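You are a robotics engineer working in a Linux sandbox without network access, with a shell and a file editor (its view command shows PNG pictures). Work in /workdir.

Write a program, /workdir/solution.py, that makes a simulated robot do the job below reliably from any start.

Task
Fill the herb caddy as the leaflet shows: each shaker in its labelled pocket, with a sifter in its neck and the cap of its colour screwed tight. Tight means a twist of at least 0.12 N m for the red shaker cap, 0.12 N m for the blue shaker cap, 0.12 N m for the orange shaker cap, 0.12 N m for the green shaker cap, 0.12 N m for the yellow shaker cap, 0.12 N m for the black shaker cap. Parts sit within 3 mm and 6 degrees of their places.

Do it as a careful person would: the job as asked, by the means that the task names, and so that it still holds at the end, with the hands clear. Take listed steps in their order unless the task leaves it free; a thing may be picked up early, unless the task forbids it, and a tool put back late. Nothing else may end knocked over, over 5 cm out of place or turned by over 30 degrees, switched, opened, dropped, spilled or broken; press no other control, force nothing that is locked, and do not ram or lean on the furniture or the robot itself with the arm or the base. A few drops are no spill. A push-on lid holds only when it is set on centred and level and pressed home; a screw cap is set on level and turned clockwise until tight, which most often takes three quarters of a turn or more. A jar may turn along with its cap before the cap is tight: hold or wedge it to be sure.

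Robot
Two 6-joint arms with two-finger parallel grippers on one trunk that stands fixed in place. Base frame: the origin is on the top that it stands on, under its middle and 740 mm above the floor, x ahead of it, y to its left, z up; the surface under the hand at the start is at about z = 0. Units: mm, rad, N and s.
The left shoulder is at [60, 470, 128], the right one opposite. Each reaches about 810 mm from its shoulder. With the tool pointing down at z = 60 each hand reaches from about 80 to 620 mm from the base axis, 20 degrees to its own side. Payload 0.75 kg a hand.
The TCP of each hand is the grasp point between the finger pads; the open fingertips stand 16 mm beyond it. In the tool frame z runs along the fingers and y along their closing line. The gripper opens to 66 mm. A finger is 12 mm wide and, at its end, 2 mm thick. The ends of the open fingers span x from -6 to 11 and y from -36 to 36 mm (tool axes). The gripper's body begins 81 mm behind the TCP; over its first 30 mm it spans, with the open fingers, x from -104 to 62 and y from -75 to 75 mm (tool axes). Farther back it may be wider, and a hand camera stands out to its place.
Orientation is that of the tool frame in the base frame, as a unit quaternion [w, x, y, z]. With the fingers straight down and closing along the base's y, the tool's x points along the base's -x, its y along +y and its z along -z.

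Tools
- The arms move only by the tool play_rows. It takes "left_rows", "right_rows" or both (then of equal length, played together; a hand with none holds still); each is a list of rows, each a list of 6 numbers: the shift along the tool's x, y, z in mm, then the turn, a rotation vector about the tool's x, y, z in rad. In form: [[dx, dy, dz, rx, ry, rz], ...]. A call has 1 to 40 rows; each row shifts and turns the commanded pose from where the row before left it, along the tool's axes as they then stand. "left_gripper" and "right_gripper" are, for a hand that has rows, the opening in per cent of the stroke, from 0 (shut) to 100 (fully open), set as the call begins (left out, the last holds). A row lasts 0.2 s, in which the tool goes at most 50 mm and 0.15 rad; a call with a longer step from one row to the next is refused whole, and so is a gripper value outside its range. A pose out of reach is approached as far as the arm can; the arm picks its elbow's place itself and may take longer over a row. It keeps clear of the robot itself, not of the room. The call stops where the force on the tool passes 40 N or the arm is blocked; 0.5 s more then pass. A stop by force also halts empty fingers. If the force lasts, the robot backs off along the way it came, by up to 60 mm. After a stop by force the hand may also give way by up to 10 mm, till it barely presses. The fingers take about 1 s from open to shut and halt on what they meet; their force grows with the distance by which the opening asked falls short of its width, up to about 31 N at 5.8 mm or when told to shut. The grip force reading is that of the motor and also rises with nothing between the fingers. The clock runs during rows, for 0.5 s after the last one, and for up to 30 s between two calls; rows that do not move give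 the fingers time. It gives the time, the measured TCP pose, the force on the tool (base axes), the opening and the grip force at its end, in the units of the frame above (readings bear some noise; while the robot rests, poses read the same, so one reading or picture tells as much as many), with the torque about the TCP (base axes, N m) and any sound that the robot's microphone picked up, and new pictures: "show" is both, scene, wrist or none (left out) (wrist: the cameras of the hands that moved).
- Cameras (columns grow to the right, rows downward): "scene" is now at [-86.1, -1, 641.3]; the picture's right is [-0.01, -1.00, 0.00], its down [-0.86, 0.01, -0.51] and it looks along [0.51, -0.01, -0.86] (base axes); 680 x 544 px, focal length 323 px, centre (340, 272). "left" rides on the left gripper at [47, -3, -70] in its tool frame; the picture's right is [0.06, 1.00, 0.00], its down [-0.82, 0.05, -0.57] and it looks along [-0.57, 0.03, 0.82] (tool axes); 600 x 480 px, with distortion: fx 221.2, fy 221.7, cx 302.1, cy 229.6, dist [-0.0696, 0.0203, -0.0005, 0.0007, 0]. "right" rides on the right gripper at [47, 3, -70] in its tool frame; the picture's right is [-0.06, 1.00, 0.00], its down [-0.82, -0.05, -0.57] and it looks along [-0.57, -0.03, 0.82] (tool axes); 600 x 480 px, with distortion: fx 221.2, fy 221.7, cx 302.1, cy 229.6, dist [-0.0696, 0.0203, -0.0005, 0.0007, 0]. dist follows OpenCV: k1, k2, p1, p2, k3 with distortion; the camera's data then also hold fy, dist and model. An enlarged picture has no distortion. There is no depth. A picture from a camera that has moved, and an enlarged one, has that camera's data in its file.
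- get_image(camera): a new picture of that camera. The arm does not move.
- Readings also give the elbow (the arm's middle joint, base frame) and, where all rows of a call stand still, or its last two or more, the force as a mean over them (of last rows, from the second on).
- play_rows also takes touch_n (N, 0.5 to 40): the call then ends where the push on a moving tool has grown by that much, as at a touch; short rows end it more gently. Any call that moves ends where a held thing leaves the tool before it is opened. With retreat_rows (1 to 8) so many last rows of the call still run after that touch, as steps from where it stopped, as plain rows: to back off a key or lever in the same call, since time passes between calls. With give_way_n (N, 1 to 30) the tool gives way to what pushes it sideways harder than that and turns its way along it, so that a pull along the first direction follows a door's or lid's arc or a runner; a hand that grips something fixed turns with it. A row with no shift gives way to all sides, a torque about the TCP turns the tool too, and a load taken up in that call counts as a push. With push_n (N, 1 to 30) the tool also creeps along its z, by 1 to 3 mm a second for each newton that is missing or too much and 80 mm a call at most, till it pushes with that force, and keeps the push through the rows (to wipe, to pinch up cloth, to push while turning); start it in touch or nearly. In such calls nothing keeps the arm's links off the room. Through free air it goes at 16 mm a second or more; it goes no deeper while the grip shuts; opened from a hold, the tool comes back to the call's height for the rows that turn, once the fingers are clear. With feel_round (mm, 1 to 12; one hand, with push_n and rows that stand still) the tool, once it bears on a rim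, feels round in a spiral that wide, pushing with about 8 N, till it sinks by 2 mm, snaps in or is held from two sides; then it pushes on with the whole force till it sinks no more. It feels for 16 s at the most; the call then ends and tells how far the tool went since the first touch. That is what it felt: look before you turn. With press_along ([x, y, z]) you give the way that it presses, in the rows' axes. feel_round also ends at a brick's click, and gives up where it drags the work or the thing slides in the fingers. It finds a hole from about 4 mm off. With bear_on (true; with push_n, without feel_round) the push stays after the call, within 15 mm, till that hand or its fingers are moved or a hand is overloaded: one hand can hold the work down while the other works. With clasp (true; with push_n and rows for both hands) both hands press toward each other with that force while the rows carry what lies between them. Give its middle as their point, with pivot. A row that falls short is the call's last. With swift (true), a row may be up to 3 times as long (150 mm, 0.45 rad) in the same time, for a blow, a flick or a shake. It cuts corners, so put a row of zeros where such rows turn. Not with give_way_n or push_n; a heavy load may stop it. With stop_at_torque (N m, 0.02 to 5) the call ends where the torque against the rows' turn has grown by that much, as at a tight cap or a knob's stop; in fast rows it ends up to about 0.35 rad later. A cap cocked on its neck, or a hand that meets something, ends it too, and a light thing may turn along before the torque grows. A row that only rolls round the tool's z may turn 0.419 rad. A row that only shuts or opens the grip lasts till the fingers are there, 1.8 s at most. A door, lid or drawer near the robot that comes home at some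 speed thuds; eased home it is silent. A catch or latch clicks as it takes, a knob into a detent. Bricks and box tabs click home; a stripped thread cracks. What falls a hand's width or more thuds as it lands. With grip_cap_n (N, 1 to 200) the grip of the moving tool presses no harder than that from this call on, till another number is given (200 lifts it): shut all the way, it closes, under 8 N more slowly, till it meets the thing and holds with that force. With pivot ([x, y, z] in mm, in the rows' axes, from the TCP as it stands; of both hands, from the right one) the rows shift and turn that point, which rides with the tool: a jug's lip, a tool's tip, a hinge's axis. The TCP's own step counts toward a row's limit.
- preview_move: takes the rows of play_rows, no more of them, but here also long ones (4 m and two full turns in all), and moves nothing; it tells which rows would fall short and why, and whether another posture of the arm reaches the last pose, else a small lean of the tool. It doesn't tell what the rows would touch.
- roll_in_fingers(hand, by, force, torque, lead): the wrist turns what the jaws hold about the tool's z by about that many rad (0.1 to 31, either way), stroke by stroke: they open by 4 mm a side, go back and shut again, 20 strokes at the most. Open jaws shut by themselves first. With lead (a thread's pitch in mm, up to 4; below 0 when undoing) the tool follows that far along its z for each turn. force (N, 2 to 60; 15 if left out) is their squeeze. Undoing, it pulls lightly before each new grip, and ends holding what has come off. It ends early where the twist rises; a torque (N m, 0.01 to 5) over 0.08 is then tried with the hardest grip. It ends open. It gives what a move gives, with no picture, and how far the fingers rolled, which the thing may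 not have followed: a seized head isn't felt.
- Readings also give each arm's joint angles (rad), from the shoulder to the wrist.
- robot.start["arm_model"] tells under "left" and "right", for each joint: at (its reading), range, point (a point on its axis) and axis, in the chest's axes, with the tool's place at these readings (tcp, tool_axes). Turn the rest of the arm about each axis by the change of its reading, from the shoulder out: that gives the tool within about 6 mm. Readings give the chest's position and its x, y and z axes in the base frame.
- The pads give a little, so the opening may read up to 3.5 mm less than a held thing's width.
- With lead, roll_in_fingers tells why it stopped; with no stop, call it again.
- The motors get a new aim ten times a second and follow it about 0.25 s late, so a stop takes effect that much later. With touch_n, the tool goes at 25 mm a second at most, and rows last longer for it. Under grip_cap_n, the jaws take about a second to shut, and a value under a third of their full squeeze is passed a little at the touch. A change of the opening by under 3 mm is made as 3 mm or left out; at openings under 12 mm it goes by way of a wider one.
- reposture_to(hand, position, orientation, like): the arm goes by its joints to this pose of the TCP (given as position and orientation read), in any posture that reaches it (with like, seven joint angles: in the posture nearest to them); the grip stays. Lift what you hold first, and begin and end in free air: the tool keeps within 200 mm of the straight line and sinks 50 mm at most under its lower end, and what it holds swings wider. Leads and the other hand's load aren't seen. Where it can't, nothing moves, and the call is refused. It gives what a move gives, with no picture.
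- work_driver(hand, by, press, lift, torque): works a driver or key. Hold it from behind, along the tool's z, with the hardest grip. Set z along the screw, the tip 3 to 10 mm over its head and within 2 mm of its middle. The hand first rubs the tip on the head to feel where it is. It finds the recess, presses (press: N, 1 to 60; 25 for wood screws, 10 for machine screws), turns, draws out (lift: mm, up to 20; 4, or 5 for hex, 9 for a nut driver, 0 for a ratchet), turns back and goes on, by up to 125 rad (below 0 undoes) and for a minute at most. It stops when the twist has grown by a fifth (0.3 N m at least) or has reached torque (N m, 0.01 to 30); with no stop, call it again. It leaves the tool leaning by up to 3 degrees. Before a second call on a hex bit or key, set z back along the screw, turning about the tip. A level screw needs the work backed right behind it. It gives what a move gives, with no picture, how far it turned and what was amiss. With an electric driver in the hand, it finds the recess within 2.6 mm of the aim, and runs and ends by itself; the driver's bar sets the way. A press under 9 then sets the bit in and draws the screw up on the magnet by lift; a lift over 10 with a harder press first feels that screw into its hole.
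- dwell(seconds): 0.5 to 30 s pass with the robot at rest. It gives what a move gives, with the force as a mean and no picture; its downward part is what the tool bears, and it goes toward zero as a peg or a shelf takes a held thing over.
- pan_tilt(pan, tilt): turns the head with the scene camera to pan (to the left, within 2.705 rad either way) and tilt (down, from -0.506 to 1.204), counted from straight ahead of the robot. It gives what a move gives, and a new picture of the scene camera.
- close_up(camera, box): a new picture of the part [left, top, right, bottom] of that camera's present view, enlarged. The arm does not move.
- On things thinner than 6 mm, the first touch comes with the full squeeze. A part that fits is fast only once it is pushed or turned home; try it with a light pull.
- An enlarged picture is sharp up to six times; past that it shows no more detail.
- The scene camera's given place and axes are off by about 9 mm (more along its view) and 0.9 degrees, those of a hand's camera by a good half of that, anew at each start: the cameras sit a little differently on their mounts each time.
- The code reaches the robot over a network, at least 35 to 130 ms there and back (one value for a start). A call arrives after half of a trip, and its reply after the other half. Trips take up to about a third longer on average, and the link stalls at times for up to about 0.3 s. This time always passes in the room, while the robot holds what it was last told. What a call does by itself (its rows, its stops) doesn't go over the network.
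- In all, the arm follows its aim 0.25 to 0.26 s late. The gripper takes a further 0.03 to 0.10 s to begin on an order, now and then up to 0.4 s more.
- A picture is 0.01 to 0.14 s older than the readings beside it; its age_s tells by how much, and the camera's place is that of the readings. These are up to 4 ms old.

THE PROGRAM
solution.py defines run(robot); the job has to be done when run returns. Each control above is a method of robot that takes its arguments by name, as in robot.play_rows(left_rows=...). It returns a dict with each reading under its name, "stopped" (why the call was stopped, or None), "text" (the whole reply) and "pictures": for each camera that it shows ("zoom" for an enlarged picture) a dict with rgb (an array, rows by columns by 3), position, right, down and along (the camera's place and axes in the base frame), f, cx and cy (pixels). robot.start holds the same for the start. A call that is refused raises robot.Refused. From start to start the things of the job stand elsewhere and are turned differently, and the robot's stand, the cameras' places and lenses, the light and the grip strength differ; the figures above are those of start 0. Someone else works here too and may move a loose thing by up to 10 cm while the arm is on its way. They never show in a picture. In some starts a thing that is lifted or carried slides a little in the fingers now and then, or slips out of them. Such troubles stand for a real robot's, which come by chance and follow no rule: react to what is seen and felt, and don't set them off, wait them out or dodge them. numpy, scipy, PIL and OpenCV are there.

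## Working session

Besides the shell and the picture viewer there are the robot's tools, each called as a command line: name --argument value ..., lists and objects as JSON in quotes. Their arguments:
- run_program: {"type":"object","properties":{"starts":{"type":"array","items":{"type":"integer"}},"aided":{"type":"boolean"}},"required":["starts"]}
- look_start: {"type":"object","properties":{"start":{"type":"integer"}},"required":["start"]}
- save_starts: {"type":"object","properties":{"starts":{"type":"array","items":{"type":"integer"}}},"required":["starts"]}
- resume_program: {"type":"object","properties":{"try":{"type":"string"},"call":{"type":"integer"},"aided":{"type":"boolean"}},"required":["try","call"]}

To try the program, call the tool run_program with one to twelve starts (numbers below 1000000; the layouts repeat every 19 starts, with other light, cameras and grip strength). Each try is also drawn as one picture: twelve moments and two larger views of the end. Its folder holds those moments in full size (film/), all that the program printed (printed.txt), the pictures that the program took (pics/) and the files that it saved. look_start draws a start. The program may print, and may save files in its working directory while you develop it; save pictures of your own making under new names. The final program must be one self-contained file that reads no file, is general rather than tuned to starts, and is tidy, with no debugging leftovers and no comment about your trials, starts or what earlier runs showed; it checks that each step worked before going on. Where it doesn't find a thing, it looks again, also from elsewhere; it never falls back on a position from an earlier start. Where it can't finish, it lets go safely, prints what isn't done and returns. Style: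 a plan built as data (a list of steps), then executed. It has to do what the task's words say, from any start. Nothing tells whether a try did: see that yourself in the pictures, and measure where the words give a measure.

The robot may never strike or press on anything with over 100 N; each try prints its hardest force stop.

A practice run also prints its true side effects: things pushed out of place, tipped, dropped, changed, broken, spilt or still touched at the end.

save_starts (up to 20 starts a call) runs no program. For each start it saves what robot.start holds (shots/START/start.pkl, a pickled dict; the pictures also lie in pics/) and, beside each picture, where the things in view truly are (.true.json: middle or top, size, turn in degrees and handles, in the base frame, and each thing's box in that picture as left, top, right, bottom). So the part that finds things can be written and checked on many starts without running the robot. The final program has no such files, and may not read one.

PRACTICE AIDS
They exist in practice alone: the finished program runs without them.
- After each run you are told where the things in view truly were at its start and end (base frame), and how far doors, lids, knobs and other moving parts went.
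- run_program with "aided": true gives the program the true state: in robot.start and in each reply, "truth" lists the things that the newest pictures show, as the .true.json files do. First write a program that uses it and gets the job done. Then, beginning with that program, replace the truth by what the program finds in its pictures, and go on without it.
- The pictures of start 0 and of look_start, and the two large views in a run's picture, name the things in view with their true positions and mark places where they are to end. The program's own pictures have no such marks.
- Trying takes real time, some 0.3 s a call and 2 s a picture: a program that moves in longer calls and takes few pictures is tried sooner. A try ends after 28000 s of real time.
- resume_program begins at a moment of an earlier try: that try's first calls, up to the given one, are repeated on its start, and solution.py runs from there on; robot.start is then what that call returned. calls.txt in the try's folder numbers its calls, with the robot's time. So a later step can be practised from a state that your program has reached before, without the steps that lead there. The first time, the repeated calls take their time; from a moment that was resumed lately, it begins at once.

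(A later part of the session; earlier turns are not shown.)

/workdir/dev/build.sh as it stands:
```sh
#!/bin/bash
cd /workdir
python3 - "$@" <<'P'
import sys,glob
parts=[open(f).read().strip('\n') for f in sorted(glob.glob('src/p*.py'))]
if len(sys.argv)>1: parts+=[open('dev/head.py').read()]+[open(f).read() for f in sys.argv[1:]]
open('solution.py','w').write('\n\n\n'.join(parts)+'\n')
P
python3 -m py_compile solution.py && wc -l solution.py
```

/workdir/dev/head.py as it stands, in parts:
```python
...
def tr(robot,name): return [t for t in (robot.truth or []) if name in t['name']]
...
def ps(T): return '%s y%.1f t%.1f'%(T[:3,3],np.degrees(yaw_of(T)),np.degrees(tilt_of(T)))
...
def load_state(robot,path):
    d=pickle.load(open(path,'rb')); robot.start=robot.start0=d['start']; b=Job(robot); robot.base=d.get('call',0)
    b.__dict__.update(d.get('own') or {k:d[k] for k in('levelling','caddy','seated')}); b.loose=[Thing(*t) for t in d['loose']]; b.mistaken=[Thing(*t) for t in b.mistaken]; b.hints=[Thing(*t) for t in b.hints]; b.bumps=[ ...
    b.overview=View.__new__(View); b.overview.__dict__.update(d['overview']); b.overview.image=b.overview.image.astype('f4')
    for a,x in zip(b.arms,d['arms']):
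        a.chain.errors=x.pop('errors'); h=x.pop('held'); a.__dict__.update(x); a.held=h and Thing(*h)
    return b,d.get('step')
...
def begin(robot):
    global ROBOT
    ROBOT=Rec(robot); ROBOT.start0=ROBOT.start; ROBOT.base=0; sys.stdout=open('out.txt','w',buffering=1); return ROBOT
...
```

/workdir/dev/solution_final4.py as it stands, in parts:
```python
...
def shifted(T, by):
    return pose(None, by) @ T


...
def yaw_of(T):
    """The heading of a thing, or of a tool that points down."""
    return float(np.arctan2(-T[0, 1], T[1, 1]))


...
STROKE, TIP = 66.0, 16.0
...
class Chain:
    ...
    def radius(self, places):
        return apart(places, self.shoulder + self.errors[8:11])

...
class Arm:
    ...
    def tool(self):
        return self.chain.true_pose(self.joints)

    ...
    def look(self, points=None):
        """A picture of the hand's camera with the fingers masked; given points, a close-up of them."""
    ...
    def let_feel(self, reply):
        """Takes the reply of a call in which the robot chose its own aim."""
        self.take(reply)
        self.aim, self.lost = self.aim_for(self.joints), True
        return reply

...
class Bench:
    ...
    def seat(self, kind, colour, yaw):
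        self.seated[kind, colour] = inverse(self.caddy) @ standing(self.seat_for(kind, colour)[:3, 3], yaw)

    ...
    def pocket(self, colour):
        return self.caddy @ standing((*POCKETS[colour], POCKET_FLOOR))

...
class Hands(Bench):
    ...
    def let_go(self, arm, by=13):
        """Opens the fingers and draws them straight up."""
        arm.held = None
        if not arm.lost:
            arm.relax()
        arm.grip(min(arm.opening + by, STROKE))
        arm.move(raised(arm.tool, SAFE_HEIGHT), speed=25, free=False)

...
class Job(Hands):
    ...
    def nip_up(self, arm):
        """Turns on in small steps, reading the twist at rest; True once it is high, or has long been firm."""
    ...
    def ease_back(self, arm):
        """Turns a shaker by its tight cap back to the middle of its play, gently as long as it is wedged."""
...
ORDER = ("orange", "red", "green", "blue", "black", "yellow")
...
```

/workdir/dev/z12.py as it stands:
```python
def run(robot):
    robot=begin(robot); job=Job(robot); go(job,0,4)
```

```bash
cd /workdir && cat dev/head.py dev/full.py dev/z13.py; dev/build.sh dev/z12.py
```

```text
# ---- dev only
import sys, pickle, time as _time
np.set_printoptions(precision=1, suppress=True, linewidth=200)
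class Rec:
    def __init__(s, robot):
        s._r=robot; s.start=robot.start; s.Refused=robot.Refused; s.n=0; s.truth=robot.start.get('truth'); s.t=0; s.log=open('moves.txt','w',buffering=1); s.jl=open('joints.pkl','wb')
    def __getattr__(s,name):
        f=getattr(s._r,name)
        def g(**k):
            if s.n>1800: raise SystemExit('call cap')
            r=f(**k); s.n+=1
            if name in('get_image','close_up') and k['camera']!='scene' and s.n<40:
                print('keys',[a for a in r if 'joint' in a],file=s.log)
            if r.get('truth'):
                s.truth=r['truth']
            s.t=r.get('time',s.t)
            side=k.get('hand') or ('left' if 'left_rows' in k else 'right' if 'right_rows' in k else None)
            if side and name!='preview_move':
                rows=k.get(side+'_rows',[]); o={a:b for a,b in k.items() if not a.endswith('_rows') and a not in('hand','position','orientation','like')}
                snd=[(a,b) for a,b in r.items() if 'sound' in a or 'heard' in a]
                print(s.n,s.t,name[:4],side,len(rows),o,r[side+'_position'],'q7',r[side+'_joint angles'][6],'F',r[side+'_wrist_force'],'Mz',r[side+'_moment'][2],'op',r[side+'_opening'],r[side+'_grasp_force'],r['stopped'] or '',snd or '',file=s.log)
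                if 'feel_round' in k: print('    FEEL',s.n,[l for l in r['text'].split('\n') if 'touch' in l or 'felt' in l][:1])
                if r['stopped'] and 'stop_at_torque' not in k or snd: print('    !!',s.n,r['stopped'],snd)
            return r
        return g
def tr(robot,name): return [t for t in (robot.truth or []) if name in t['name']]
def deg(a): return np.round(np.degrees(a),2)
def ps(T): return '%s y%.1f t%.1f'%(T[:3,3],np.degrees(yaw_of(T)),np.degrees(tilt_of(T)))
def err(a,T): return np.round(way_between(T,a.tool)*[1,1,1,57.3,57.3,57.3],1)
def dump_state(b,name,step=None):
    robot=ROBOT
    d={k:v for k,v in b.__dict__.items() if k not in('robot','arms','loose','overview')}; d['mistaken']=[tuple(t) for t in d['mistaken']]; d['hints']=[tuple(t) for t in d['hints']]; d['bumps']=[tuple(t) for t in d['bumps']]
    d=dict(own=d,step=step,call=robot.n+robot.base,start={k:v for k,v in robot.start0.items() if k!='truth'},loose=[tuple(t) for t in b.loose],overview=b.overview and {**b.overview.__dict__,'maps':{},'image':b.overview.image.astype('f2')},
           arms=[dict(errors=a.chain.errors,aim=a.aim,lag=a.lag,lost=a.lost,held=a.held and tuple(a.held),gains=a.gains,joints=a.joints,opening=a.opening) for a in b.arms])
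    pickle.dump(d,open(name+'.pkl','wb'))
def load_state(robot,path):
    d=pickle.load(open(path,'rb')); robot.start=robot.start0=d['start']; b=Job(robot); robot.base=d.get('call',0)
    b.__dict__.update(d.get('own') or {k:d[k] for k in('levelling','caddy','seated')}); b.loose=[Thing(*t) for t in d['loose']]; b.mistaken=[Thing(*t) for t in b.mistaken]; b.hints=[Thing(*t) for t in b.hints]; b.bumps=[Post(*t) for t in b.bumps]
    b.overview=View.__new__(View); b.overview.__dict__.update(d['overview']); b.overview.image=b.overview.image.astype('f4')
    for a,x in zip(b.arms,d['arms']):
        a.chain.errors=x.pop('errors'); h=x.pop('held'); a.__dict__.update(x); a.held=h and Thing(*h)
    return b,d.get('step')
def _save_fit(view,kind,colour,guess,within,doubt,f):
    pickle.dump(dict(kind=kind,colour=colour,guess=guess,within=within,doubt=doubt,fit=f and tuple(f),view={**view.__dict__,'maps':{},'image':view.image.clip(0,255).astype('u1'),'clear':view.clear.astype('u1')}),open('fit_%04d_%s.pkl'%(ROBOT.n,kind),'wb'))
def _wrap():
    global find_near,find_tipped,find_held,find_fallen
    inner4=find_fallen
    def find_fallen(view,kind,colour,low,high,doubt,foot=2.0,guess=None):
        F=inner4(view,kind,colour,low,high,doubt,foot,guess)
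        if high[0]-low[0]<70 and (kind!='cap' or F and slant_of(F[0].pose)>1 and F[0].seen>.7): print('        fallen',[(str(middle_of(kind,f.pose)),'%.0f s%.2f n%d'%(np.degrees(slant_of(f.pose)),f.seen,f.count)) for f in F[:2]])
        return F
    inner3=find_held
    def find_held(view,kind,colour,guess,tool,trust):
        f=inner3(view,kind,colour,guess,tool,trust)
        print('      see',kind,colour,'w8','NONE' if f is None else '%s s%.2f n%d'%(way_between(guess,f.pose)*[1,1,1,57.3,57.3,57.3],f.seen,f.count),'#%d'%ROBOT.n)
        if f is None or f.seen<.62 or np.linalg.norm(way_between(guess,f.pose)[:3])>3: _save_fit(view,kind,colour,guess,8,None,f)
        return f
    inner=find_near; inner2=find_tipped; last=[None]
    def find_tipped(view,kind,colour,guess,within,doubt):
        f=inner2(view,kind,colour,guess,within,doubt)
        if f is not last[0]: print('        tipped','%s s%.2f n%d'%(way_between(guess,f.pose)*[1,1,1,57.3,57.3,57.3],f.seen,f.count))
        return f
    def find_near(view,kind,colour,guess,within,doubt):
        f=last[0]=inner(view,kind,colour,guess,within,doubt)
        if kind!='caddy' or f is None:
            print('      see',kind,colour,'w%d'%within,'NONE' if f is None else '%s s%.2f n%d'%(way_between(guess,f.pose)*[1,1,1,57.3,57.3,57.3],f.seen,f.count),'#%d'%ROBOT.n)
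            if f is None or f.seen<.62 or np.linalg.norm(way_between(guess,f.pose)[:3])>(3 if within<10 else 12): _save_fit(view,kind,colour,guess,within,doubt,f)
        return f
    def trace_(cls,name,after=None,when=None):
        fn=getattr(cls,name)
        def w(self,*a,**k):
            if when and not when(self): return fn(self,*a,**k)
            n=ROBOT.n; old=copy.copy(self.__dict__); r=fn(self,*a,**k)
            print('   ',name,after(self,old,r,*a) if after else '','#%d-%d'%(n,ROBOT.n)); return r
        setattr(cls,name,w)
    trace_(Bench,'check_caddy',lambda s,o,r,a:way_between(o['caddy'],s.caddy)[[0,1,2,5]]*[1,1,1,57.3])
    trace_(Bench,'seek_caddy',lambda s,o,r,a:ps(s.caddy))
    trace_(Bench,'check_held',lambda s,o,r,a,*k:ps(a.held.pose)+' p%.0f'%np.degrees(pitch_of(a.held.pose)))
    trace_(Hands,'search',lambda s,o,r:s.missing(),lambda s:s.missing())
    trace_(Bench,'gather',lambda s,o,r,*a:(s.missing(),[(t.kind,t.colour,str(place_of(t)),round(np.degrees(slant_of(t.pose)))) for t in s.hints if s.is_new(t,s.mistaken)]))
    trace_(Bench,'survey',lambda s,o,r:(s.missing(),[(t.kind,t.colour,str(place_of(t)),round(np.degrees(slant_of(t.pose)))) for t in s.loose if slant_of(t.pose)>.04]))
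    trace_(Bench,'examine',lambda s,o,r,a,t:r[0] and (str(place_of(r[0])),'slant %.0f'%np.degrees(slant_of(r[0].pose))))
    trace_(Hands,'turning_place',lambda s,o,r,a:r)
    trace_(Hands,'touch_down',lambda s,o,r,a,t:(str(place_of(r)),'slant %.0f'%np.degrees(slant_of(r.pose)),'pitch %.0f'%np.degrees(pitch_of(a.held.pose)),str(err(a,t))))
    trace_(Hands,'pick',lambda s,o,r,a,t:(a.side,t.kind,t.colour,ps(t.pose),a.opening))
    trace_(Hands,'set_down',lambda s,o,r,*a:ps(r.pose))
    trace_(Job,'best_slide',lambda s,o,r,p:(r,s.reach_to(np.array([s.pocket(c)[:3,3] for c in POCKETS])).max(),s.reach_to(np.array([s.pocket(c)[:3,3]+r for c in POCKETS])).max()))
    trace_(Job,'lower',lambda s,o,r,a,p,y:(r,str(way_between(p,a.tool@a.held.pose)[:5]*[1,1,1,57,57]),'r%.0f'%a.chain.radius(p[:3,3])))
    trace_(Arm,'dip',lambda s,o,r,d:('%.1f'%d,str((s.tool-s.chain.true_pose(o['joints']))[:3,3]),s.reply[s.side+'_wrist_force']))
    trace_(Job,'twist',lambda s,o,r,a,c:('TIGHT' if c in s.tight else 'loose','%.2f'%a.wrist))
    trace_(Job,'confirm',lambda s,o,r,a,k,c:ps(inverse(s.pocket(c))@r))
_wrap()
def _wrap2():
    inner=Arm.rows
    def rows(self,rows,opening=None,**o):
        before=self.joints.copy(); r=inner(self,rows,opening,**o); s=self.side
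        pickle.dump(dict(n=ROBOT.n,side=s,aim=self.aim.copy(),before=before,joints=self.joints.copy(),lag=self.lag.copy(),lost=self.lost,held=self.held and self.held.kind,rows=len(rows),o=o,stopped=r['stopped'],
            F=r[s+'_wrist_force'],M=r[s+'_moment'],J=self.chain.forward(self.joints)[1],T=self.chain.forward(self.joints)[0],raw=np.array(r[s+'_joint angles'])[JOINTS],read=read_pose(r,s),Traw=self.chain.forward(np.array(r[s+'_joint angles'])[JOINTS])[0],elbow=r[s+'_elbow']),ROBOT.jl); ROBOT.jl.flush()
        return r
    Arm.rows=rows
_wrap2()
def begin(robot):
    global ROBOT
    ROBOT=Rec(robot); ROBOT.start0=ROBOT.start; ROBOT.base=0; sys.stdout=open('out.txt','w',buffering=1); return ROBOT
def go(job,first=0,last=99):
    t0=_time.time()
    for i,step in list(enumerate(PLAN))[first:last]:
        print('STEP',i,step.words,'call',ROBOT.n+ROBOT.base,'t',ROBOT.t,'real %.0f'%(_time.time()-t0))
        if i: dump_state(job,'state_%02d'%i,i)
        if not carry_out(job,step):
            print('FAILED',step.words); carry_out(job,PLAN[-1]); return
        if i==0: print('  caddy',ps(job.caddy),'loose',len(job.loose))
    dump_state(job,'state_end',i+1); print('DONE call',ROBOT.n+ROBOT.base,'t',ROBOT.t,'real %.0f'%(_time.time()-t0))
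def run(robot):
    robot=begin(robot); go(Job(robot))
def run(robot):
    reply=robot.start; robot=begin(robot); job,first=load_state(robot,'/workdir/runs/077_start515/state_end.pkl')
    r=robot.dwell(seconds=0.5)
    for arm in job.arms: arm.let_feel({**r,'stopped':None})
    job.survey()
    go(job,4,5)
    job.clear_hands()
2394 solution.py
```

run_program --starts '[708]'

```text
start 708: the program ran to its end; ended at 129 s after 63 calls; force stops 0; side effects: none; picture: runs/085_start708/film.png
truly, at the start (base frame, mm): bamboo herb caddy middle [301.0, 33.0, 17.0], turned -64.0 degrees; garlic shaker middle [394.0, 394.0, 41.0], turned -94.0 degrees; white sifter middle [248.0, 391.0, 11.0], turned -89.0 degrees; oregano shaker middle [396.0, 322.0, 41.0], turned -85.0 degrees; white sifter middle [250.0, 319.0, 11.0], turned -89.0 degrees; salt shaker middle [397.0, 250.0, 41.0], turned -81.0 degrees; white sifter middle [251.0, 247.0, 11.0], turned -89.0 degrees; chilli shaker middle [394.0, -178.0, 41.0], turned -95.0 degrees; white sifter middle [248.0, -178.0, 11.0], turned -90.0 degrees; pepper shaker middle [394.0, -250.0, 41.0], turned -86.0 degrees; white sifter middle [180.0, -339.0, 9.0], turned -90.0 degrees; seasoning shaker middle [394.0, -322.0, 41.0], turned -82.0 degrees; white sifter middle [254.0, -285.0, 11.0], turned 100.0 degrees; red shaker cap middle [321.0, 392.0, 15.0], turned -89.0 degrees; blue shaker cap middle [323.0, 320.0, 15.0], turned -89.0 degrees; orange shaker cap middle [324.0, 248.0, 15.0], turned -89.0 degrees
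truly, at the end (base frame, mm): bamboo herb caddy middle [301.0, 33.0, 17.0], turned -64.0 degrees; garlic shaker middle [394.0, 394.0, 41.0], turned -94.0 degrees; white sifter middle [248.0, 391.0, 11.0], turned -89.0 degrees; oregano shaker middle [396.0, 322.0, 41.0], turned -85.0 degrees; white sifter middle [250.0, 319.0, 11.0], turned -89.0 degrees; salt shaker middle [397.0, 250.0, 41.0], turned -81.0 degrees; white sifter middle [251.0, 247.0, 11.0], turned -89.0 degrees; chilli shaker middle [394.0, -178.0, 41.0], turned -95.0 degrees; white sifter middle [248.0, -178.0, 11.0], turned -90.0 degrees; pepper shaker middle [394.0, -250.0, 41.0], turned -86.0 degrees; white sifter middle [180.0, -339.0, 9.0], turned -90.0 degrees; seasoning shaker middle [394.0, -322.0, 41.0], turned -82.0 degrees; white sifter middle [254.0, -285.0, 11.0], turned 100.0 degrees; red shaker cap middle [321.0, 392.0, 15.0], turned -89.0 degrees; blue shaker cap middle [323.0, 320.0, 15.0], turned -89.0 degrees; orange shaker cap middle [324.0, 248.0, 15.0], turned -89.0 degrees
```

```bash
cd /workdir && cat > dev/z16.py <<'E'
def resume708(robot):
    reply=robot.start; robot=begin(robot); job,first=load_state(robot,'/workdir/runs/085_start708/state_end.pkl')
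    print(reply['text'])
    for arm in job.arms: arm.let_feel(reply)
    job.caddy=shifted(job.caddy,np.array([-7.,-8,0]))
    for c in ORDER:
        job.seat('shaker',c,yaw_of(job.caddy)); job.seat('sifter',c,0)
    job.seat('cap','orange',0)
    job.loose=[t for t in job.loose if t.kind=='cap' and t.colour!='orange']
    return robot,job
def run(robot):
    robot,job=resume708(robot)
    arm=job.arms[0]
    print('tool',ps(arm.tool),'wrist',arm.wrist,'twist',arm.twist,'pocket',ps(job.pocket('orange')), 'radius',arm.chain.radius(arm.tool[:3,3]))
    print(job.nip_up(arm)); print('tool',ps(arm.tool))
    job.ease_back(arm); print('tool',ps(arm.tool))
    arm.look()
    print(tr(robot,'seasoning'))
    job.let_go(arm,STROKE)
    arm.look()
    print(tr(robot,'seasoning'))
E
dev/build.sh dev/z16.py
```

```text
2413 solution.py
```

resume_program --try "runs/084_start708" --call 599 --aided true

```text
start 708: the program ran to its end; ended at 869 s after 29 calls; force stops 0; side effects: none; picture: runs/086_start708/film.png
truly, at the start (base frame, mm): bamboo herb caddy middle [301.0, 33.0, 17.0], turned -64.0 degrees; garlic shaker middle [394.0, 394.0, 41.0], turned -94.0 degrees; white sifter middle [248.0, 391.0, 11.0], turned -89.0 degrees; oregano shaker middle [396.0, 322.0, 41.0], turned -85.0 degrees; white sifter middle [250.0, 319.0, 11.0], turned -89.0 degrees; salt shaker middle [397.0, 250.0, 41.0], turned -81.0 degrees; white sifter middle [251.0, 247.0, 11.0], turned -89.0 degrees; chilli shaker middle [394.0, -178.0, 41.0], turned -95.0 degrees; white sifter middle [248.0, -178.0, 11.0], turned -90.0 degrees; pepper shaker middle [394.0, -250.0, 41.0], turned -86.0 degrees; white sifter middle [180.0, -339.0, 9.0], turned -90.0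 degrees; seasoning shaker middle [394.0, -322.0, 41.0], turned -82.0 degrees; white sifter middle [254.0, -285.0, 11.0], turned 100.0 degrees; red shaker cap middle [321.0, 392.0, 15.0], turned -89.0 degrees; blue shaker cap middle [323.0, 320.0, 15.0], turned -89.0 degrees; orange shaker cap middle [324.0, 248.0, 15.0], turned -89.0 degrees
truly, at the end (base frame, mm): bamboo herb caddy middle [294.0, 25.0, 17.0], turned -63.0 degrees; garlic shaker middle [231.0, 79.0, 49.0], turned -153.0 degrees; white sifter middle [232.0, 78.0, 87.0], turned 119.0 degrees; oregano shaker middle [303.0, 116.0, 49.0], turned -63.0 degrees; white sifter middle [303.0, 115.0, 87.0], turned 29.0 degrees; salt shaker middle [301.0, -57.0, 49.0], turned -63.0 degrees; white sifter middle [339.0, 48.0, 87.0], turned -15.0 degrees; chilli shaker middle [338.0, 48.0, 49.0], turned -62.0 degrees; white sifter middle [373.0, -19.0, 87.0], turned 161.0 degrees; pepper shaker middle [266.0, 11.0, 49.0], turned 27.0 degrees; white sifter middle [266.0, 10.0, 87.0], turned 14.0 degrees; seasoning shaker middle [373.0, -19.0, 49.0], turned -153.0 degrees; white sifter middle [300.0, -57.0, 87.0], turned 0.0 degrees; red shaker cap middle [321.0, 392.0, 15.0], turned -89.0 degrees; blue shaker cap middle [323.0, 320.0, 15.0], turned -89.0 degrees; orange shaker cap middle [373.0, -19.0, 86.0], turned 137.0 degrees
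```

```bash
cd /workdir && cat runs/086_start708/out.txt | cut -c1-600; cut -c1-200 runs/086_start708/moves.txt
```

```text
time: 841.1
left_position: [310.0, 402.4, 222.1]
left_orientation: [0.023, 0.151, 0.988, 0.019]
left_wrist_force: [0.3, -0.5, -0.5]
left_moment: [0.02, 0.0, 0.0]
left_opening: 56.0
left_grasp_force: 0.2
left_joint angles: [0.298, -0.356, 0.0, 1.955, -0.044, 1.504, -0.003]
left_elbow: [12.9, 484.0, 430.1]
right_position: [376.0, -23.1, 103.5]
right_orientation: [-0.003, -0.11, 0.994, -0.007]
right_wrist_force: [-1.5, -1.1, 0.3]
right_moment: [0.11, 0.05, -0.01]
right_opening: 41.9
right_grasp_force: 21.2
right_joint angles: [0.956, 0.764, 0.0, 0.808, -0.003, 1.587, 0.735]
right_elbow: [203.9, -265.0, 303.0]
right joints allow a turn about the tool's z of: [2.269, -3.665]
chest position: [0.1, 0.1, 128.0]
chest axes: [[1.0, 0.0, 0.0], [0.0, 1.0, 0.0], [0.0, 0.0, 1.0]]
head pan, tilt: [0.08, 1.133]
stopped in row 37 (right hand): the torque grew by the amount asked; the commanded pose is now the measured one
tool [366.8 -19.8 101.6] y9.4 t0.2 wrist 0.7349999416223916 twist -0.010345400261255949 pocket [365.5 -20.3  12. ] y-63.5 t0.0 radius 551.2634161241116
True
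tool [364.2 -19.3 100.5] y-10.4 t0.3
tool [365.  -19.7  99.6] y-3.9 t0.3
[{'name': 'seasoning shaker', 'centre': [374.0, -20.0, 49.0], 'size': [42.0, 42.0, 74.0], 'yaw': -153.0, 'tilt': 0, 'foot_top_z': [12.0, 86.0]}]
[{'name': 'seasoning shaker', 'centre': [373.0, -19.0, 49.0], 'size': [42.0, 42.0, 74.0], 'yaw': -153.0, 'tilt': 0, 'foot_top_z': [12.0, 86.0]}]
1 842.2 play right 2 {} [375.8, -23.3, 103.2] q7 0.75 F [4.7, 5.6, 0.6] Mz -0.07 op 41.9 21.7  
2 843.2 play right 2 {} [376.0, -23.3, 103.1] q7 0.775 F [-5.6, -8.9, 0.1] Mz 0.0 op 41.9 21.9  
3 844.1 play right 2 {} [375.9, -23.2, 103.1] q7 0.791 F [-0.9, -2.1, -0.4] Mz 0.07 op 41.9 22.1  
4 845.1 play right 2 {} [375.5, -23.1, 103.2] q7 0.808 F [-6.6, -9.7, 0.1] Mz 0.17 op 41.9 21.8  
5 846.1 play right 2 {} [375.4, -23.1, 103.1] q7 0.831 F [0.0, -0.9, 0.6] Mz 0.15 op 41.9 21.9  
6 847.1 play right 2 {} [375.4, -23.1, 103.0] q7 0.852 F [-0.1, -1.3, 0.9] Mz 0.19 op 41.9 21.8  
7 848.1 play right 2 {} [375.3, -23.1, 102.9] q7 0.876 F [5.6, 6.5, 5.8] Mz 0.2 op 41.9 21.3  
8 849.1 play right 2 {} [375.1, -23.2, 102.7] q7 0.902 F [6.8, 10.1, 6.8] Mz 0.23 op 41.9 21.6  
9 850.0 play right 2 {} [374.7, -23.1, 102.6] q7 0.927 F [-6.7, -9.3, 0.4] Mz 0.24 op 41.9 21.8  
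10 851.0 play right 2 {} [374.4, -23.0, 102.6] q7 0.946 F [-6.0, -7.9, 0.2] Mz 0.21 op 41.9 21.2  
11 852.0 play right 2 {} [374.2, -22.9, 102.6] q7 0.969 F [0.4, 1.4, 1.9] Mz 0.2 op 41.9 21.7  
12 853.0 play right 2 {} [373.9, -22.8, 102.6] q7 1.005 F [-8.9, -11.8, 0.1] Mz 0.2 op 41.9 21.5  
13 854.0 play right 2 {} [373.7, -22.8, 102.5] q7 1.023 F [6.0, 8.5, 6.2] Mz 0.23 op 41.9 21.5  
14 855.0 play right 2 {} [373.6, -22.7, 102.4] q7 1.044 F [3.6, 6.5, 3.1] Mz 0.27 op 41.9 22.0  
15 855.9 play right 2 {} [373.5, -22.7, 102.3] q7 1.075 F [3.0, 6.6, 3.3] Mz 0.23 op 41.9 21.7  
16 856.9 play right 2 {} [373.4, -22.7, 102.3] q7 1.084 F [4.4, 5.5, 2.6] Mz 0.38 op 41.9 21.4  
17 858.1 play right 3 {} [373.4, -22.7, 102.3] q7 1.08 F [-0.8, 0.6, -0.6] Mz 0.0 op 42.1 21.8  
18 859.1 play right 2 {} [373.4, -22.6, 102.4] q7 1.075 F [-9.8, -11.7, 0.8] Mz 0.03 op 42.1 21.8  
19 860.1 play right 2 {} [373.4, -22.1, 101.3] q7 1.065 F [5.0, 8.4, 3.5] Mz 0.0 op 42.1 21.8  
20 861.1 play right 2 {} [373.4, -22.1, 101.3] q7 1.065 F [4.6, 8.0, 3.5] Mz 0.02 op 42.1 21.9  
21 862.0 play right 2 {} [373.5, -22.3, 101.4] q7 1.054 F [3.6, 5.9, 2.7] Mz 0.01 op 42.1 21.6  
22 863.0 play right 2 {} [373.4, -22.2, 101.4] q7 1.047 F [-2.5, -2.6, 1.0] Mz 0.0 op 42.1 21.6  
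23 864.0 play right 2 {} [373.6, -22.3, 101.4] q7 1.035 F [-2.8, -2.0, 0.1] Mz -0.05 op 42.1 21.4  
24 865.4 play right 4 {} [374.4, -22.9, 101.4] q7 0.969 F [-3.6, -5.2, 0.2] Mz -0.02 op 42.1 22.3  
keys []
26 866.7 play right 1 {'right_gripper': 100.0} [374.9, -23.4, 101.4] q7 0.963 F [-3.1, -3.7, -1.7] Mz -0.02 op 65.9 0.1  
27 867.5 repo right 0 {} [374.9, -23.4, 101.4] q7 0.963 F [0.2, 1.2, -0.1] Mz 0.02 op 65.9 0.1  
28 868.7 play right 3 {} [374.9, -23.4, 134.8] q7 0.963 F [-8.8, -13.2, -3.8] Mz -0.04 op 65.9 0.1  
keys []
```

```bash
cd /workdir && sed -n 1,360p src/p2_vision.py
```

```text
# ------------------------------------------------------------------ pictures

TABLE_RGB = np.array([200.0, 175.0, 135.0])
# hue, its tolerance, least saturation
TINTS = {"red": (0, 10, 0.42), "orange": (25, 7, 0.58), "yellow": (51, 7, 0.55),
         "green": (128, 26, 0.25), "blue": (218, 16, 0.42)}


def hsv_of(rgb):
    flat = np.ascontiguousarray(rgb, np.float32).reshape(1, -1, 3) / 255
    return np.moveaxis(cv2.cvtColor(flat, cv2.COLOR_RGB2HSV).reshape(np.shape(rgb)), -1, 0)


def likeness(kind, rgb):
    """How much each colour is of a kind, from 0 to 1."""
    if kind == "any":
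        return np.ones(np.shape(rgb)[:-1])
    if kind.startswith("not "):
        return 1 - likeness(kind[4:], rgb)
    hue, saturation, value = hsv_of(rgb)

    def near(middle, tolerance):
        return ramp(-np.abs(wrapped(hue - middle, 360)), -1.6 * tolerance, -0.8 * tolerance)

    if kind == "black":
        return ramp(-value, -0.5, -0.4) * ramp(-saturation * value, -0.13, -0.09)
    if kind == "white":
        return ramp(-saturation, -0.25, -0.15) * ramp(value, 0.2, 0.3)
    if kind == "table":
        return np.maximum(likeness("wood", rgb), ramp(value, 0.86, 0.92) * ramp(-saturation, -0.3, -0.2))
    if kind == "wood":
        return (near(38, 11) * ramp(saturation, 0.13, 0.2) * ramp(-saturation, -0.72, -0.62)
                * ramp(value, 0.25, 0.35))
    middle, tolerance, least = TINTS[kind]
    return near(middle, tolerance) * ramp(saturation, least - 0.05, least + 0.08) * ramp(value, 0.1, 0.16)


def meeting(inner, outer, within, beyond):
    """How well the colours on the two sides of an edge are of the kinds expected there.

    Three kinds are relative to the outer side: "dark", "bright", and "slate", which is darker or bluer.
    """
    if inner not in ("dark", "bright", "slate"):
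        return likeness(inner, within) * likeness(outer, beyond)
    rise = np.log((beyond.mean(-1) + 8) / (within.mean(-1) + 8))
    if inner == "slate":
        warmth, outer_warmth = (np.log((rgb[..., 0] + 8) / (rgb[..., 2] + 8)) for rgb in (within, beyond))
        return ramp(rise + outer_warmth - warmth, 0.05, 0.3) * ramp(-warmth, -0.3, -0.15)
    return ramp(rise if inner == "dark" else -rise, 0.05, 0.3)


def balanced(rgb, gains=(1, 1, 1)):
    """A picture times its gains, in which overexposed wood and orange have their red back."""
    red, green, blue = np.moveaxis(np.asarray(rgb, np.float32) * np.asarray(gains, np.float32), -1, 0)
    hue = np.where(blue > 0.55 * green, 40, np.where(green - blue < 0.72 * (red - blue), 27, 60))
    restored = np.maximum(red, blue + (green - blue) * 60 / hue).astype(np.float32)
    return np.stack([np.where(rgb[..., 0] >= 244, restored, red), green, blue], -1)


def balance_of(rgb):
    """The gains that give the wood in a picture its standard colour; None if little wood shows."""
    some = balanced(rgb[::4, ::4])
    hue, saturation, value = hsv_of(some)
    wood = (hue > 20) & (hue < 70) & (saturation > 0.1) & (saturation < 0.55) & (value > 0.3) & (some[..., 1] < 250)
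    return TABLE_RGB / np.median(some[wood], 0) if wood.mean() > 0.06 else None


def camera_pose(picture):
    u, _, v = np.linalg.svd(np.array([picture["right"], picture["down"], picture["along"]], float).T)
    return pose(u @ v, picture["position"])


class View:
    """A colour-balanced picture, its camera's pose, and a mask of what is known to be in the way."""

    def __init__(self, picture, camera, gains):
        self.image = balanced(picture["rgb"], gains)
        glare = ramp(picture["rgb"].min(2, keepdims=True).astype(np.float32), 205, 240)
        self.image += glare * (self.image.max(2, keepdims=True) - self.image)
        self.focal = np.array([picture["f"], picture.get("fy", picture["f"])], float)
        self.centre = np.array([picture["cx"], picture["cy"]], float) - 0.5
        self.distortion = picture.get("dist")
        self.camera = camera
        self.size = np.array(self.image.shape[1::-1])
        self.clear = np.ones(self.image.shape[:2], np.float32)
        self.maps = {}

    def pixels_of(self, local):
        """Pixels of points given in the camera's frame."""
        flat = local[..., :2] / np.maximum(local[..., 2:], 1.0)
        if self.distortion is not None:
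            k1, k2, p1, p2, k3 = self.distortion
            x, y = np.moveaxis(np.clip(flat, -4, 4), -1, 0)
            r2 = np.minimum(x * x + y * y, 4.5)
            k = 1 + r2 * (k1 + r2 * (k2 + r2 * k3))
            flat = np.stack([x * k + 2 * p1 * x * y + p2 * (r2 + 2 * x * x),
                             y * k + p1 * (r2 + 2 * y * y) + 2 * p2 * x * y], -1)
        return np.clip(flat * self.focal + self.centre, -20000, 20000)

    def pixels(self, points):
        return self.pixels_of(carried(inverse(self.camera), points))

    def sample(self, pixels, image=None):
        image = self.image if image is None else image
        flat = pixels.reshape(-1, 2).astype(np.float32)
        rows = np.vstack([flat, np.zeros((512 - len(flat) % 512, 2), np.float32)]).reshape(-1, 512, 2)
        values = cv2.remap(image, rows, None, cv2.INTER_LINEAR, borderMode=cv2.BORDER_CONSTANT)
        return values.reshape((-1,) + image.shape[2:])[:len(flat)].reshape(pixels.shape[:-1] + image.shape[2:])

    def share(self, kind, points):
        """How much the picture shows this kind of colour at each point."""
        if kind not in self.maps:
            self.maps[kind] = likeness(kind, cv2.GaussianBlur(self.image, (0, 0), 0.7)).astype(np.float32)
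        pixels = self.pixels(points)
        return self.sample(pixels, self.maps[kind]) * self.sample(pixels, self.clear)

    def shows(self, points):
        return self.sample(self.pixels(points), self.clear) > 0.99

    def without(self, bodies):
        """The same view with convex bodies, each given by points, masked."""
        view = copy.copy(self)
        view.clear = self.clear.copy()
        for points in bodies:
            local = carried(inverse(self.camera), points)
            if local[:, 2].min() > 3:
                hull = cv2.convexHull(np.round(self.pixels_of(local)).astype(np.int32))
                cv2.fillConvexPoly(view.clear, hull, 0)
                cv2.polylines(view.clear, [hull], True, 0, 5)
        return view

    def box_round(self, points):
        """The part of the picture that holds these points, as close_up takes it."""
        pixels = self.pixels(points).reshape(-1, 2)
        low, high = np.clip(pixels.min(0), 0, self.size - 20), np.clip(pixels.max(0), 20, self.size)
        return [int(low[0]), int(low[1]), int(np.ceil(high[0])), int(np.ceil(high[1]))]


# ------------------------------------------------------------------ outlines

# Points on an edge, its direction there, a direction to its outer side, the colours on both sides,
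# and how many pixels from the edge these are read at least.
Edge = namedtuple("Edge", "points along out inner outer margin", defaults=[1.5])


def circle(radius, z, count=40):
    out = heading(np.arange(count) * 2 * np.pi / count)
    return radius * out + z * UP, out


def rounded_square(half, corner, z):
    """Points round a square with round corners, and their outward normals."""
    straight = half - corner
    bend = heading(np.radians([15, 35, 55, 75]))
    side = np.array([[half, y, 0] for y in np.linspace(-straight, straight, 11)])
    points = np.vstack([side, [straight, straight, 0] + corner * bend])
    out = np.vstack([np.tile([1.0, 0, 0], (len(side), 1)), bend])
    quarters = [turn(k * np.pi / 2 * UP).T for k in range(4)]
    return np.vstack([points @ q for q in quarters]) + z * UP, np.vstack([out @ q for q in quarters])


def facing(points, out, eye):
    """The cosine between a wall's normal and the way to the eye."""
    way = eye - points
    return np.sum(out * way, 1) / np.linalg.norm(way, axis=1)


def flanks(points, out, eye, heights, inner, outer):
    """The two upright edges along which a wall of this cross-section ends for the eye."""
    across = np.cross(UP, eye) / max(np.hypot(*eye[:2]), 1e-6)
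    way = points[:, :2] - eye[:2]
    angle = np.arctan2(way @ across[:2], way @ -eye[:2] / max(np.hypot(*eye[:2]), 1e-6))
    if np.ptp(angle) > 2.2:
        return []
    ends = [angle.argmin(), angle.argmax()]
    return [Edge(at_height(points[i], 0) + np.outer(heights, UP), np.tile(UP, (len(heights), 1)),
                 np.tile(out[i], (len(heights), 1)), inner, outer) for i in ends]


def caddy_outline(eye, colour=None):
    edges = []
    for name, pocket in POCKETS.items():
        rim = ([(x, s * LABEL_HALF[1], 0, s) for s in (-1, 1) for x in np.linspace(-26, 26, 14)]
               + [(s * LABEL_HALF[0], y, s, 0) for s in (-1, 1) for y in np.linspace(-6, 6, 6)])
        rim = np.array(rim, float)
        out = at_height(rim[:, 2:], 0)
        edges.append(Edge(at_height(rim[:, :2] + pocket + LABEL_SHIFT, CADDY_TOP),
                          np.cross(UP, out), out, name, "wood", 2.0))
    return edges


def shaker_outline(eye, colour):
    """The band's edges where it faces the eye, and the herbs: their top from above, their foot from the side."""
    side_on = eye[2] - HERB_TOP < 0.6 * np.hypot(*eye[:2])
    sides = ("slate" if side_on else "dark", "bright") if colour == "black" else (colour, "not " + colour)
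    points, out = rounded_square(SHAKER_HALF, SHAKER_CORNER, 0)
    along = np.cross(UP, out)
    edges = flanks(points, out, eye, np.linspace(BAND[0] + 3, BAND[1] - 3, 8), *sides)
    for z, way in zip(BAND, (-UP, UP)):
        seen = facing(points + z * UP, out, eye) > 0.1
        edges.append(Edge(points[seen] + z * UP, along[seen], np.tile(way, (seen.sum(), 1)), *sides))
    if side_on:
        points = rounded_square(HERB_HALF, HERB_CORNER, HERB_FOOT)[0]
        seen = facing(points, out, eye) * np.sign(eye[2] - HERB_FOOT) > 0.1
        sides = sides if colour == "black" else ("any", "any")
        return [*edges, *flanks(points, out, eye, np.linspace(HERB_FOOT + 3, BAND[0] - 3, 6), *sides),
                Edge(points[seen], along[seen], np.tile(-UP, (seen.sum(), 1)), *sides)]
    seen = np.abs(facing(points + BAND[1] * UP, out, eye) + 0.14) < 0.14
    edges.append(Edge(points[seen] + BAND[1] * UP, along[seen], out[seen], "dark", "bright"))
    points, out = rounded_square(HERB_HALF, HERB_CORNER, HERB_TOP)
    seen = facing(points, out, eye) > -0.25
    return edges + [Edge(points[seen], along[seen], out[seen], "bright", "dark")]


def ring(radius, z, count, seen, rise, inner, outer):
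    """The part of a circle that `seen` picks by its points and normals; `rise` tips its outer side up."""
    points, out = circle(radius, z, count)
    picked = seen(points, out)
    return Edge(points[picked], np.cross(UP, out[picked]), out[picked] + rise * UP, inner, outer)


def rim_outline(eye, radius, top, bevel, inner, outer, count):
    """A disc's bevelled rim: its silhouette, and the bevel's lower edge where the wall faces the eye."""
    if eye[2] < top:
        return [ring(radius - bevel / 2, top - bevel / 4, count,
                     lambda *wall: facing(*wall, eye) > 0.05, 1, inner, outer)]
    rim, out = circle(radius, top - bevel, count)
    near = facing(rim, out, eye)
    rim += np.where(facing(rim, out + UP, eye)[:, None] < 0, bevel * (UP - out), 0)
    return [Edge(rim[seen], np.cross(UP, out[seen]), way[seen], inner, beyond)
            for seen, way, beyond in ((near < 0, out, outer), (near > 0.08, out - UP, "any"))]


def underside_outline(eye, radius, z, count, inner, outer):
    """The silhouette of a disc's lower edge."""
    side = np.sign(eye[2] - z)
    return ring(radius, z, count, lambda *wall: side * facing(*wall, eye) > 0.05, -1, inner, outer)


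def mouth_outline(eye, radius, count):
    """The edge between a hollow's shadow and the bright rim round it, if the eye looks into it."""
    return ring(radius, 0, count, lambda points, out: points[:, 2] > eye[2], 0, "dark", "bright")


def sifter_outline(eye, colour=None):
    points, out = circle(HOLE_RADIUS, SIFTER_TOP - PLATE * (eye[2] < SIFTER_TOP), 10)
    points = (np.vstack([np.zeros(3), circle(HOLE_RING, 0, 6)[0]])[:, None] + points).reshape(-1, 3)
    out = np.tile(out, (7, 1))
    edges = rim_outline(eye, SIFTER_RADIUS, SIFTER_TOP, SIFTER_BEVEL, "white", "any", 32)
    if eye[2] - SIFTER_TOP > 0.4 * np.hypot(*eye[:2]):
        return [Edge(points, np.cross(UP, out), out, "any", "white"), *edges]
    at_mouth = points + (eye - points) * points[:, 2:] / np.maximum(points[:, 2:] - eye[2], 1)
    seen = apart(at_mouth, np.zeros(2)) < PLUG_BORE - 1
    for radius, heights in ((SIFTER_RADIUS, np.linspace(7, 12.5, 5)), (PLUG_RADIUS, np.linspace(1.5, 5, 3))):
        edges += flanks(*circle(radius, 0, 72), eye, heights, "white", "any")
    return [Edge(points[seen], np.cross(UP, out[seen]), out[seen], "any", "white"), *edges,
            underside_outline(eye, SIFTER_RADIUS, PLUG_TOP, 32, "white", "any"),
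            underside_outline(eye, PLUG_RADIUS, 0, 32, "white", "any"), mouth_outline(eye, PLUG_BORE, 32)]


def cap_outline(eye, colour):
    """A cap is glossy: at its foot any colour will do, and from close by a black one is merely dark."""
    sides = ("dark", "bright") if colour == "black" and np.linalg.norm(eye) < 125 else (colour, "not " + colour)
    return [*flanks(*circle(CAP_RADIUS, 0, 72), eye, np.linspace(3, CAP_TOP - 4, 6), *sides),
            underside_outline(eye, CAP_RADIUS, 0.9, 72, "any", "any" if sides[0] == "dark" else sides[1]),
            mouth_outline(eye, CAP_BORE, 48), *rim_outline(eye, CAP_RADIUS, CAP_TOP, CAP_BEVEL, *sides, 72)]


Kind = namedtuple("Kind", "outline top width symmetry")
KINDS = {"caddy": Kind(caddy_outline, CADDY_TOP, 2 * CADDY_HALF[0], 2 * np.pi),
         "shaker": Kind(shaker_outline, SHAKER_TOP, 2 * SHAKER_HALF, np.pi / 2),
         "sifter": Kind(sifter_outline, SIFTER_TOP, 2 * SIFTER_RADIUS, np.pi / 3),
         "cap": Kind(cap_outline, CAP_TOP, 2 * CAP_RADIUS, None)}


def body_of(kind):
    """Points that span a thing, in its own frame."""
    if kind == "caddy":
        return np.vstack([at_height(grid([-1, 1], [-1, 1]).reshape(-1, 2) * CADDY_HALF, z) for z in (0, CADDY_TOP)])
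    if kind == "shaker":
        return np.vstack([rounded_square(SHAKER_HALF, SHAKER_CORNER, z)[0] for z in (0, 64)]
                         + [circle(18, SHAKER_TOP, 16)[0]])
    if kind == "sifter":
        rings = (PLUG_RADIUS, 0), (SIFTER_RADIUS, PLUG_TOP), (SIFTER_RADIUS, SIFTER_TOP)
        return np.vstack([circle(radius, z, 24)[0] for radius, z in rings])
    return np.vstack([circle(CAP_RADIUS, z, 24)[0] for z in (0, CAP_TOP)])


# ------------------------------------------------------------------ fitting an outline

# seen: the share of the edge points in view that were found; count: how many that is;
# firmness: the information that the picture gave on a nudge of the pose.
Fit = namedtuple("Fit", "pose seen count firmness")


def trace(view, T, edge, reach):
    """Looks across an edge, `reach` mm to each side, for where its two colours meet."""
    points = carried(T, edge.points)
    here = view.pixels(points)
    along = view.pixels(points + 0.1 * edge.along @ T[:3, :3].T) - here
    normal = along[:, ::-1] * [1, -1] / (np.linalg.norm(along, axis=1, keepdims=True) + 1e-9)
    normal *= np.sign(np.sum(normal * (view.pixels(points + 0.1 * edge.out @ T[:3, :3].T) - here), 1))[:, None]
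    scale = view.focal[0] / max(np.mean(carried(inverse(view.camera), points)[:, 2]), 20.0)
    span = max(reach * scale, 1.5)
    step = max(0.5, span / 24)
    side = int(np.ceil(max(edge.margin, 0.45 * scale) / step))
    half = int(np.ceil(span / step))
    offsets = step * np.arange(-half - side - 2, half + side + 3)
    across = here[:, None] + offsets[None, :, None] * normal[:, None]
    colours, clear = view.sample(across), view.sample(across, view.clear) > 0.99
    change = np.linalg.norm(np.gradient(colours, axis=1), axis=2)
    at = np.arange(side + 2, len(offsets) - side - 2)
    merit = (meeting(edge.inner, edge.outer, colours[:, at - side], colours[:, at + side])
             * clear[:, at - side] * clear[:, at + side]
             * (change[:, at] >= change[:, at - 1]) * (change[:, at] >= change[:, at + 1]))
    jump = np.linalg.norm(colours[:, at + side] - colours[:, at - side], axis=2)
    score = merit * np.minimum(jump, 50) * (1 - 0.5 * (offsets[at] / (span + step)) ** 2)
    best, rows = score.argmax(1), np.arange(len(points))
    peak = at[best][:, None] + np.arange(-2, 3)
    weight = change[rows[:, None], peak] ** 2 + 1e-6
    offset = np.sum(weight * offsets[peak], 1) / weight.sum(1)
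    found = (merit[rows, best] > 0.25) & (jump[rows, best] > (6 if edge.inner == "slate" else 10))
    middle = len(offsets) // 2
    visible = clear[:, middle - side] & clear[:, middle + side]
    return here + offset[:, None] * normal, normal, found, visible, np.full(len(points), scale)


def fit_outline(view, kind, colour, guess, doubt, reaches, frame=None):
    """Fits a thing's pose to its edges, looking for them ever nearer to where they are expected.

    doubt gives how far the pose may lie from the guess, as a nudge in a given frame or else in the thing's own.
    """
    own = np.eye(4) if frame is None else inverse(frame) @ guess
    scaled = np.block([[own[:3, :3], np.cross(own[:3, 3], own[:3, :3].T).T], [np.zeros((3, 3)), own[:3, :3]]])
    scaled /= np.asarray(doubt, float)[:, None]
    T, prior = guess, scaled.T @ scaled
    for reach in reaches:
        edges = KINDS[kind].outline(carried(inverse(T), view.camera[:3, 3]), colour)
        traces = [(edge.points,) + trace(view, T, edge, reach) for edge in edges if len(edge.points)]
        if sum(found.sum() for *_, found, _, _ in traces) < 8:
            return Fit(guess, 0.0, 0, np.zeros((6, 6)))
        points, target, normal, found, visible, scale = (np.concatenate(part) for part in zip(*traces))

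        def misses(at):
            return np.sum((target - view.pixels(carried(at, points))) * normal, 1)

        for _ in range(3):
            miss = misses(T)
            steps = np.diag([0.02] * 3 + [0.0004] * 3)
            slope = np.stack([(miss - misses(T @ nudge(step))) / step.sum() for step in steps], 1)
            noise = np.maximum(0.4, 0.12 * scale)
            spread = max(1.0, 1.2 * np.median(np.abs(miss / noise)[found]))
            weight = found / (1 + (miss / noise / spread / 2.5) ** 2) ** 2 / (noise * spread) ** 2
            weight *= min(1.0, 40 / found.sum())
            firmness = slope.T @ (slope * weight[:, None])
            pull = prior @ nudge_of(inverse(guess) @ T)
            T = T @ nudge(np.linalg.solve(firmness + prior, slope.T @ (weight * miss) - pull))
    good = found & (np.abs(misses(T)) < np.maximum(0.9, 0.45 * scale))
    return Fit(T, good.sum() / max(visible.sum(), good.sum(), 1), int(good.sum()), firmness)
```

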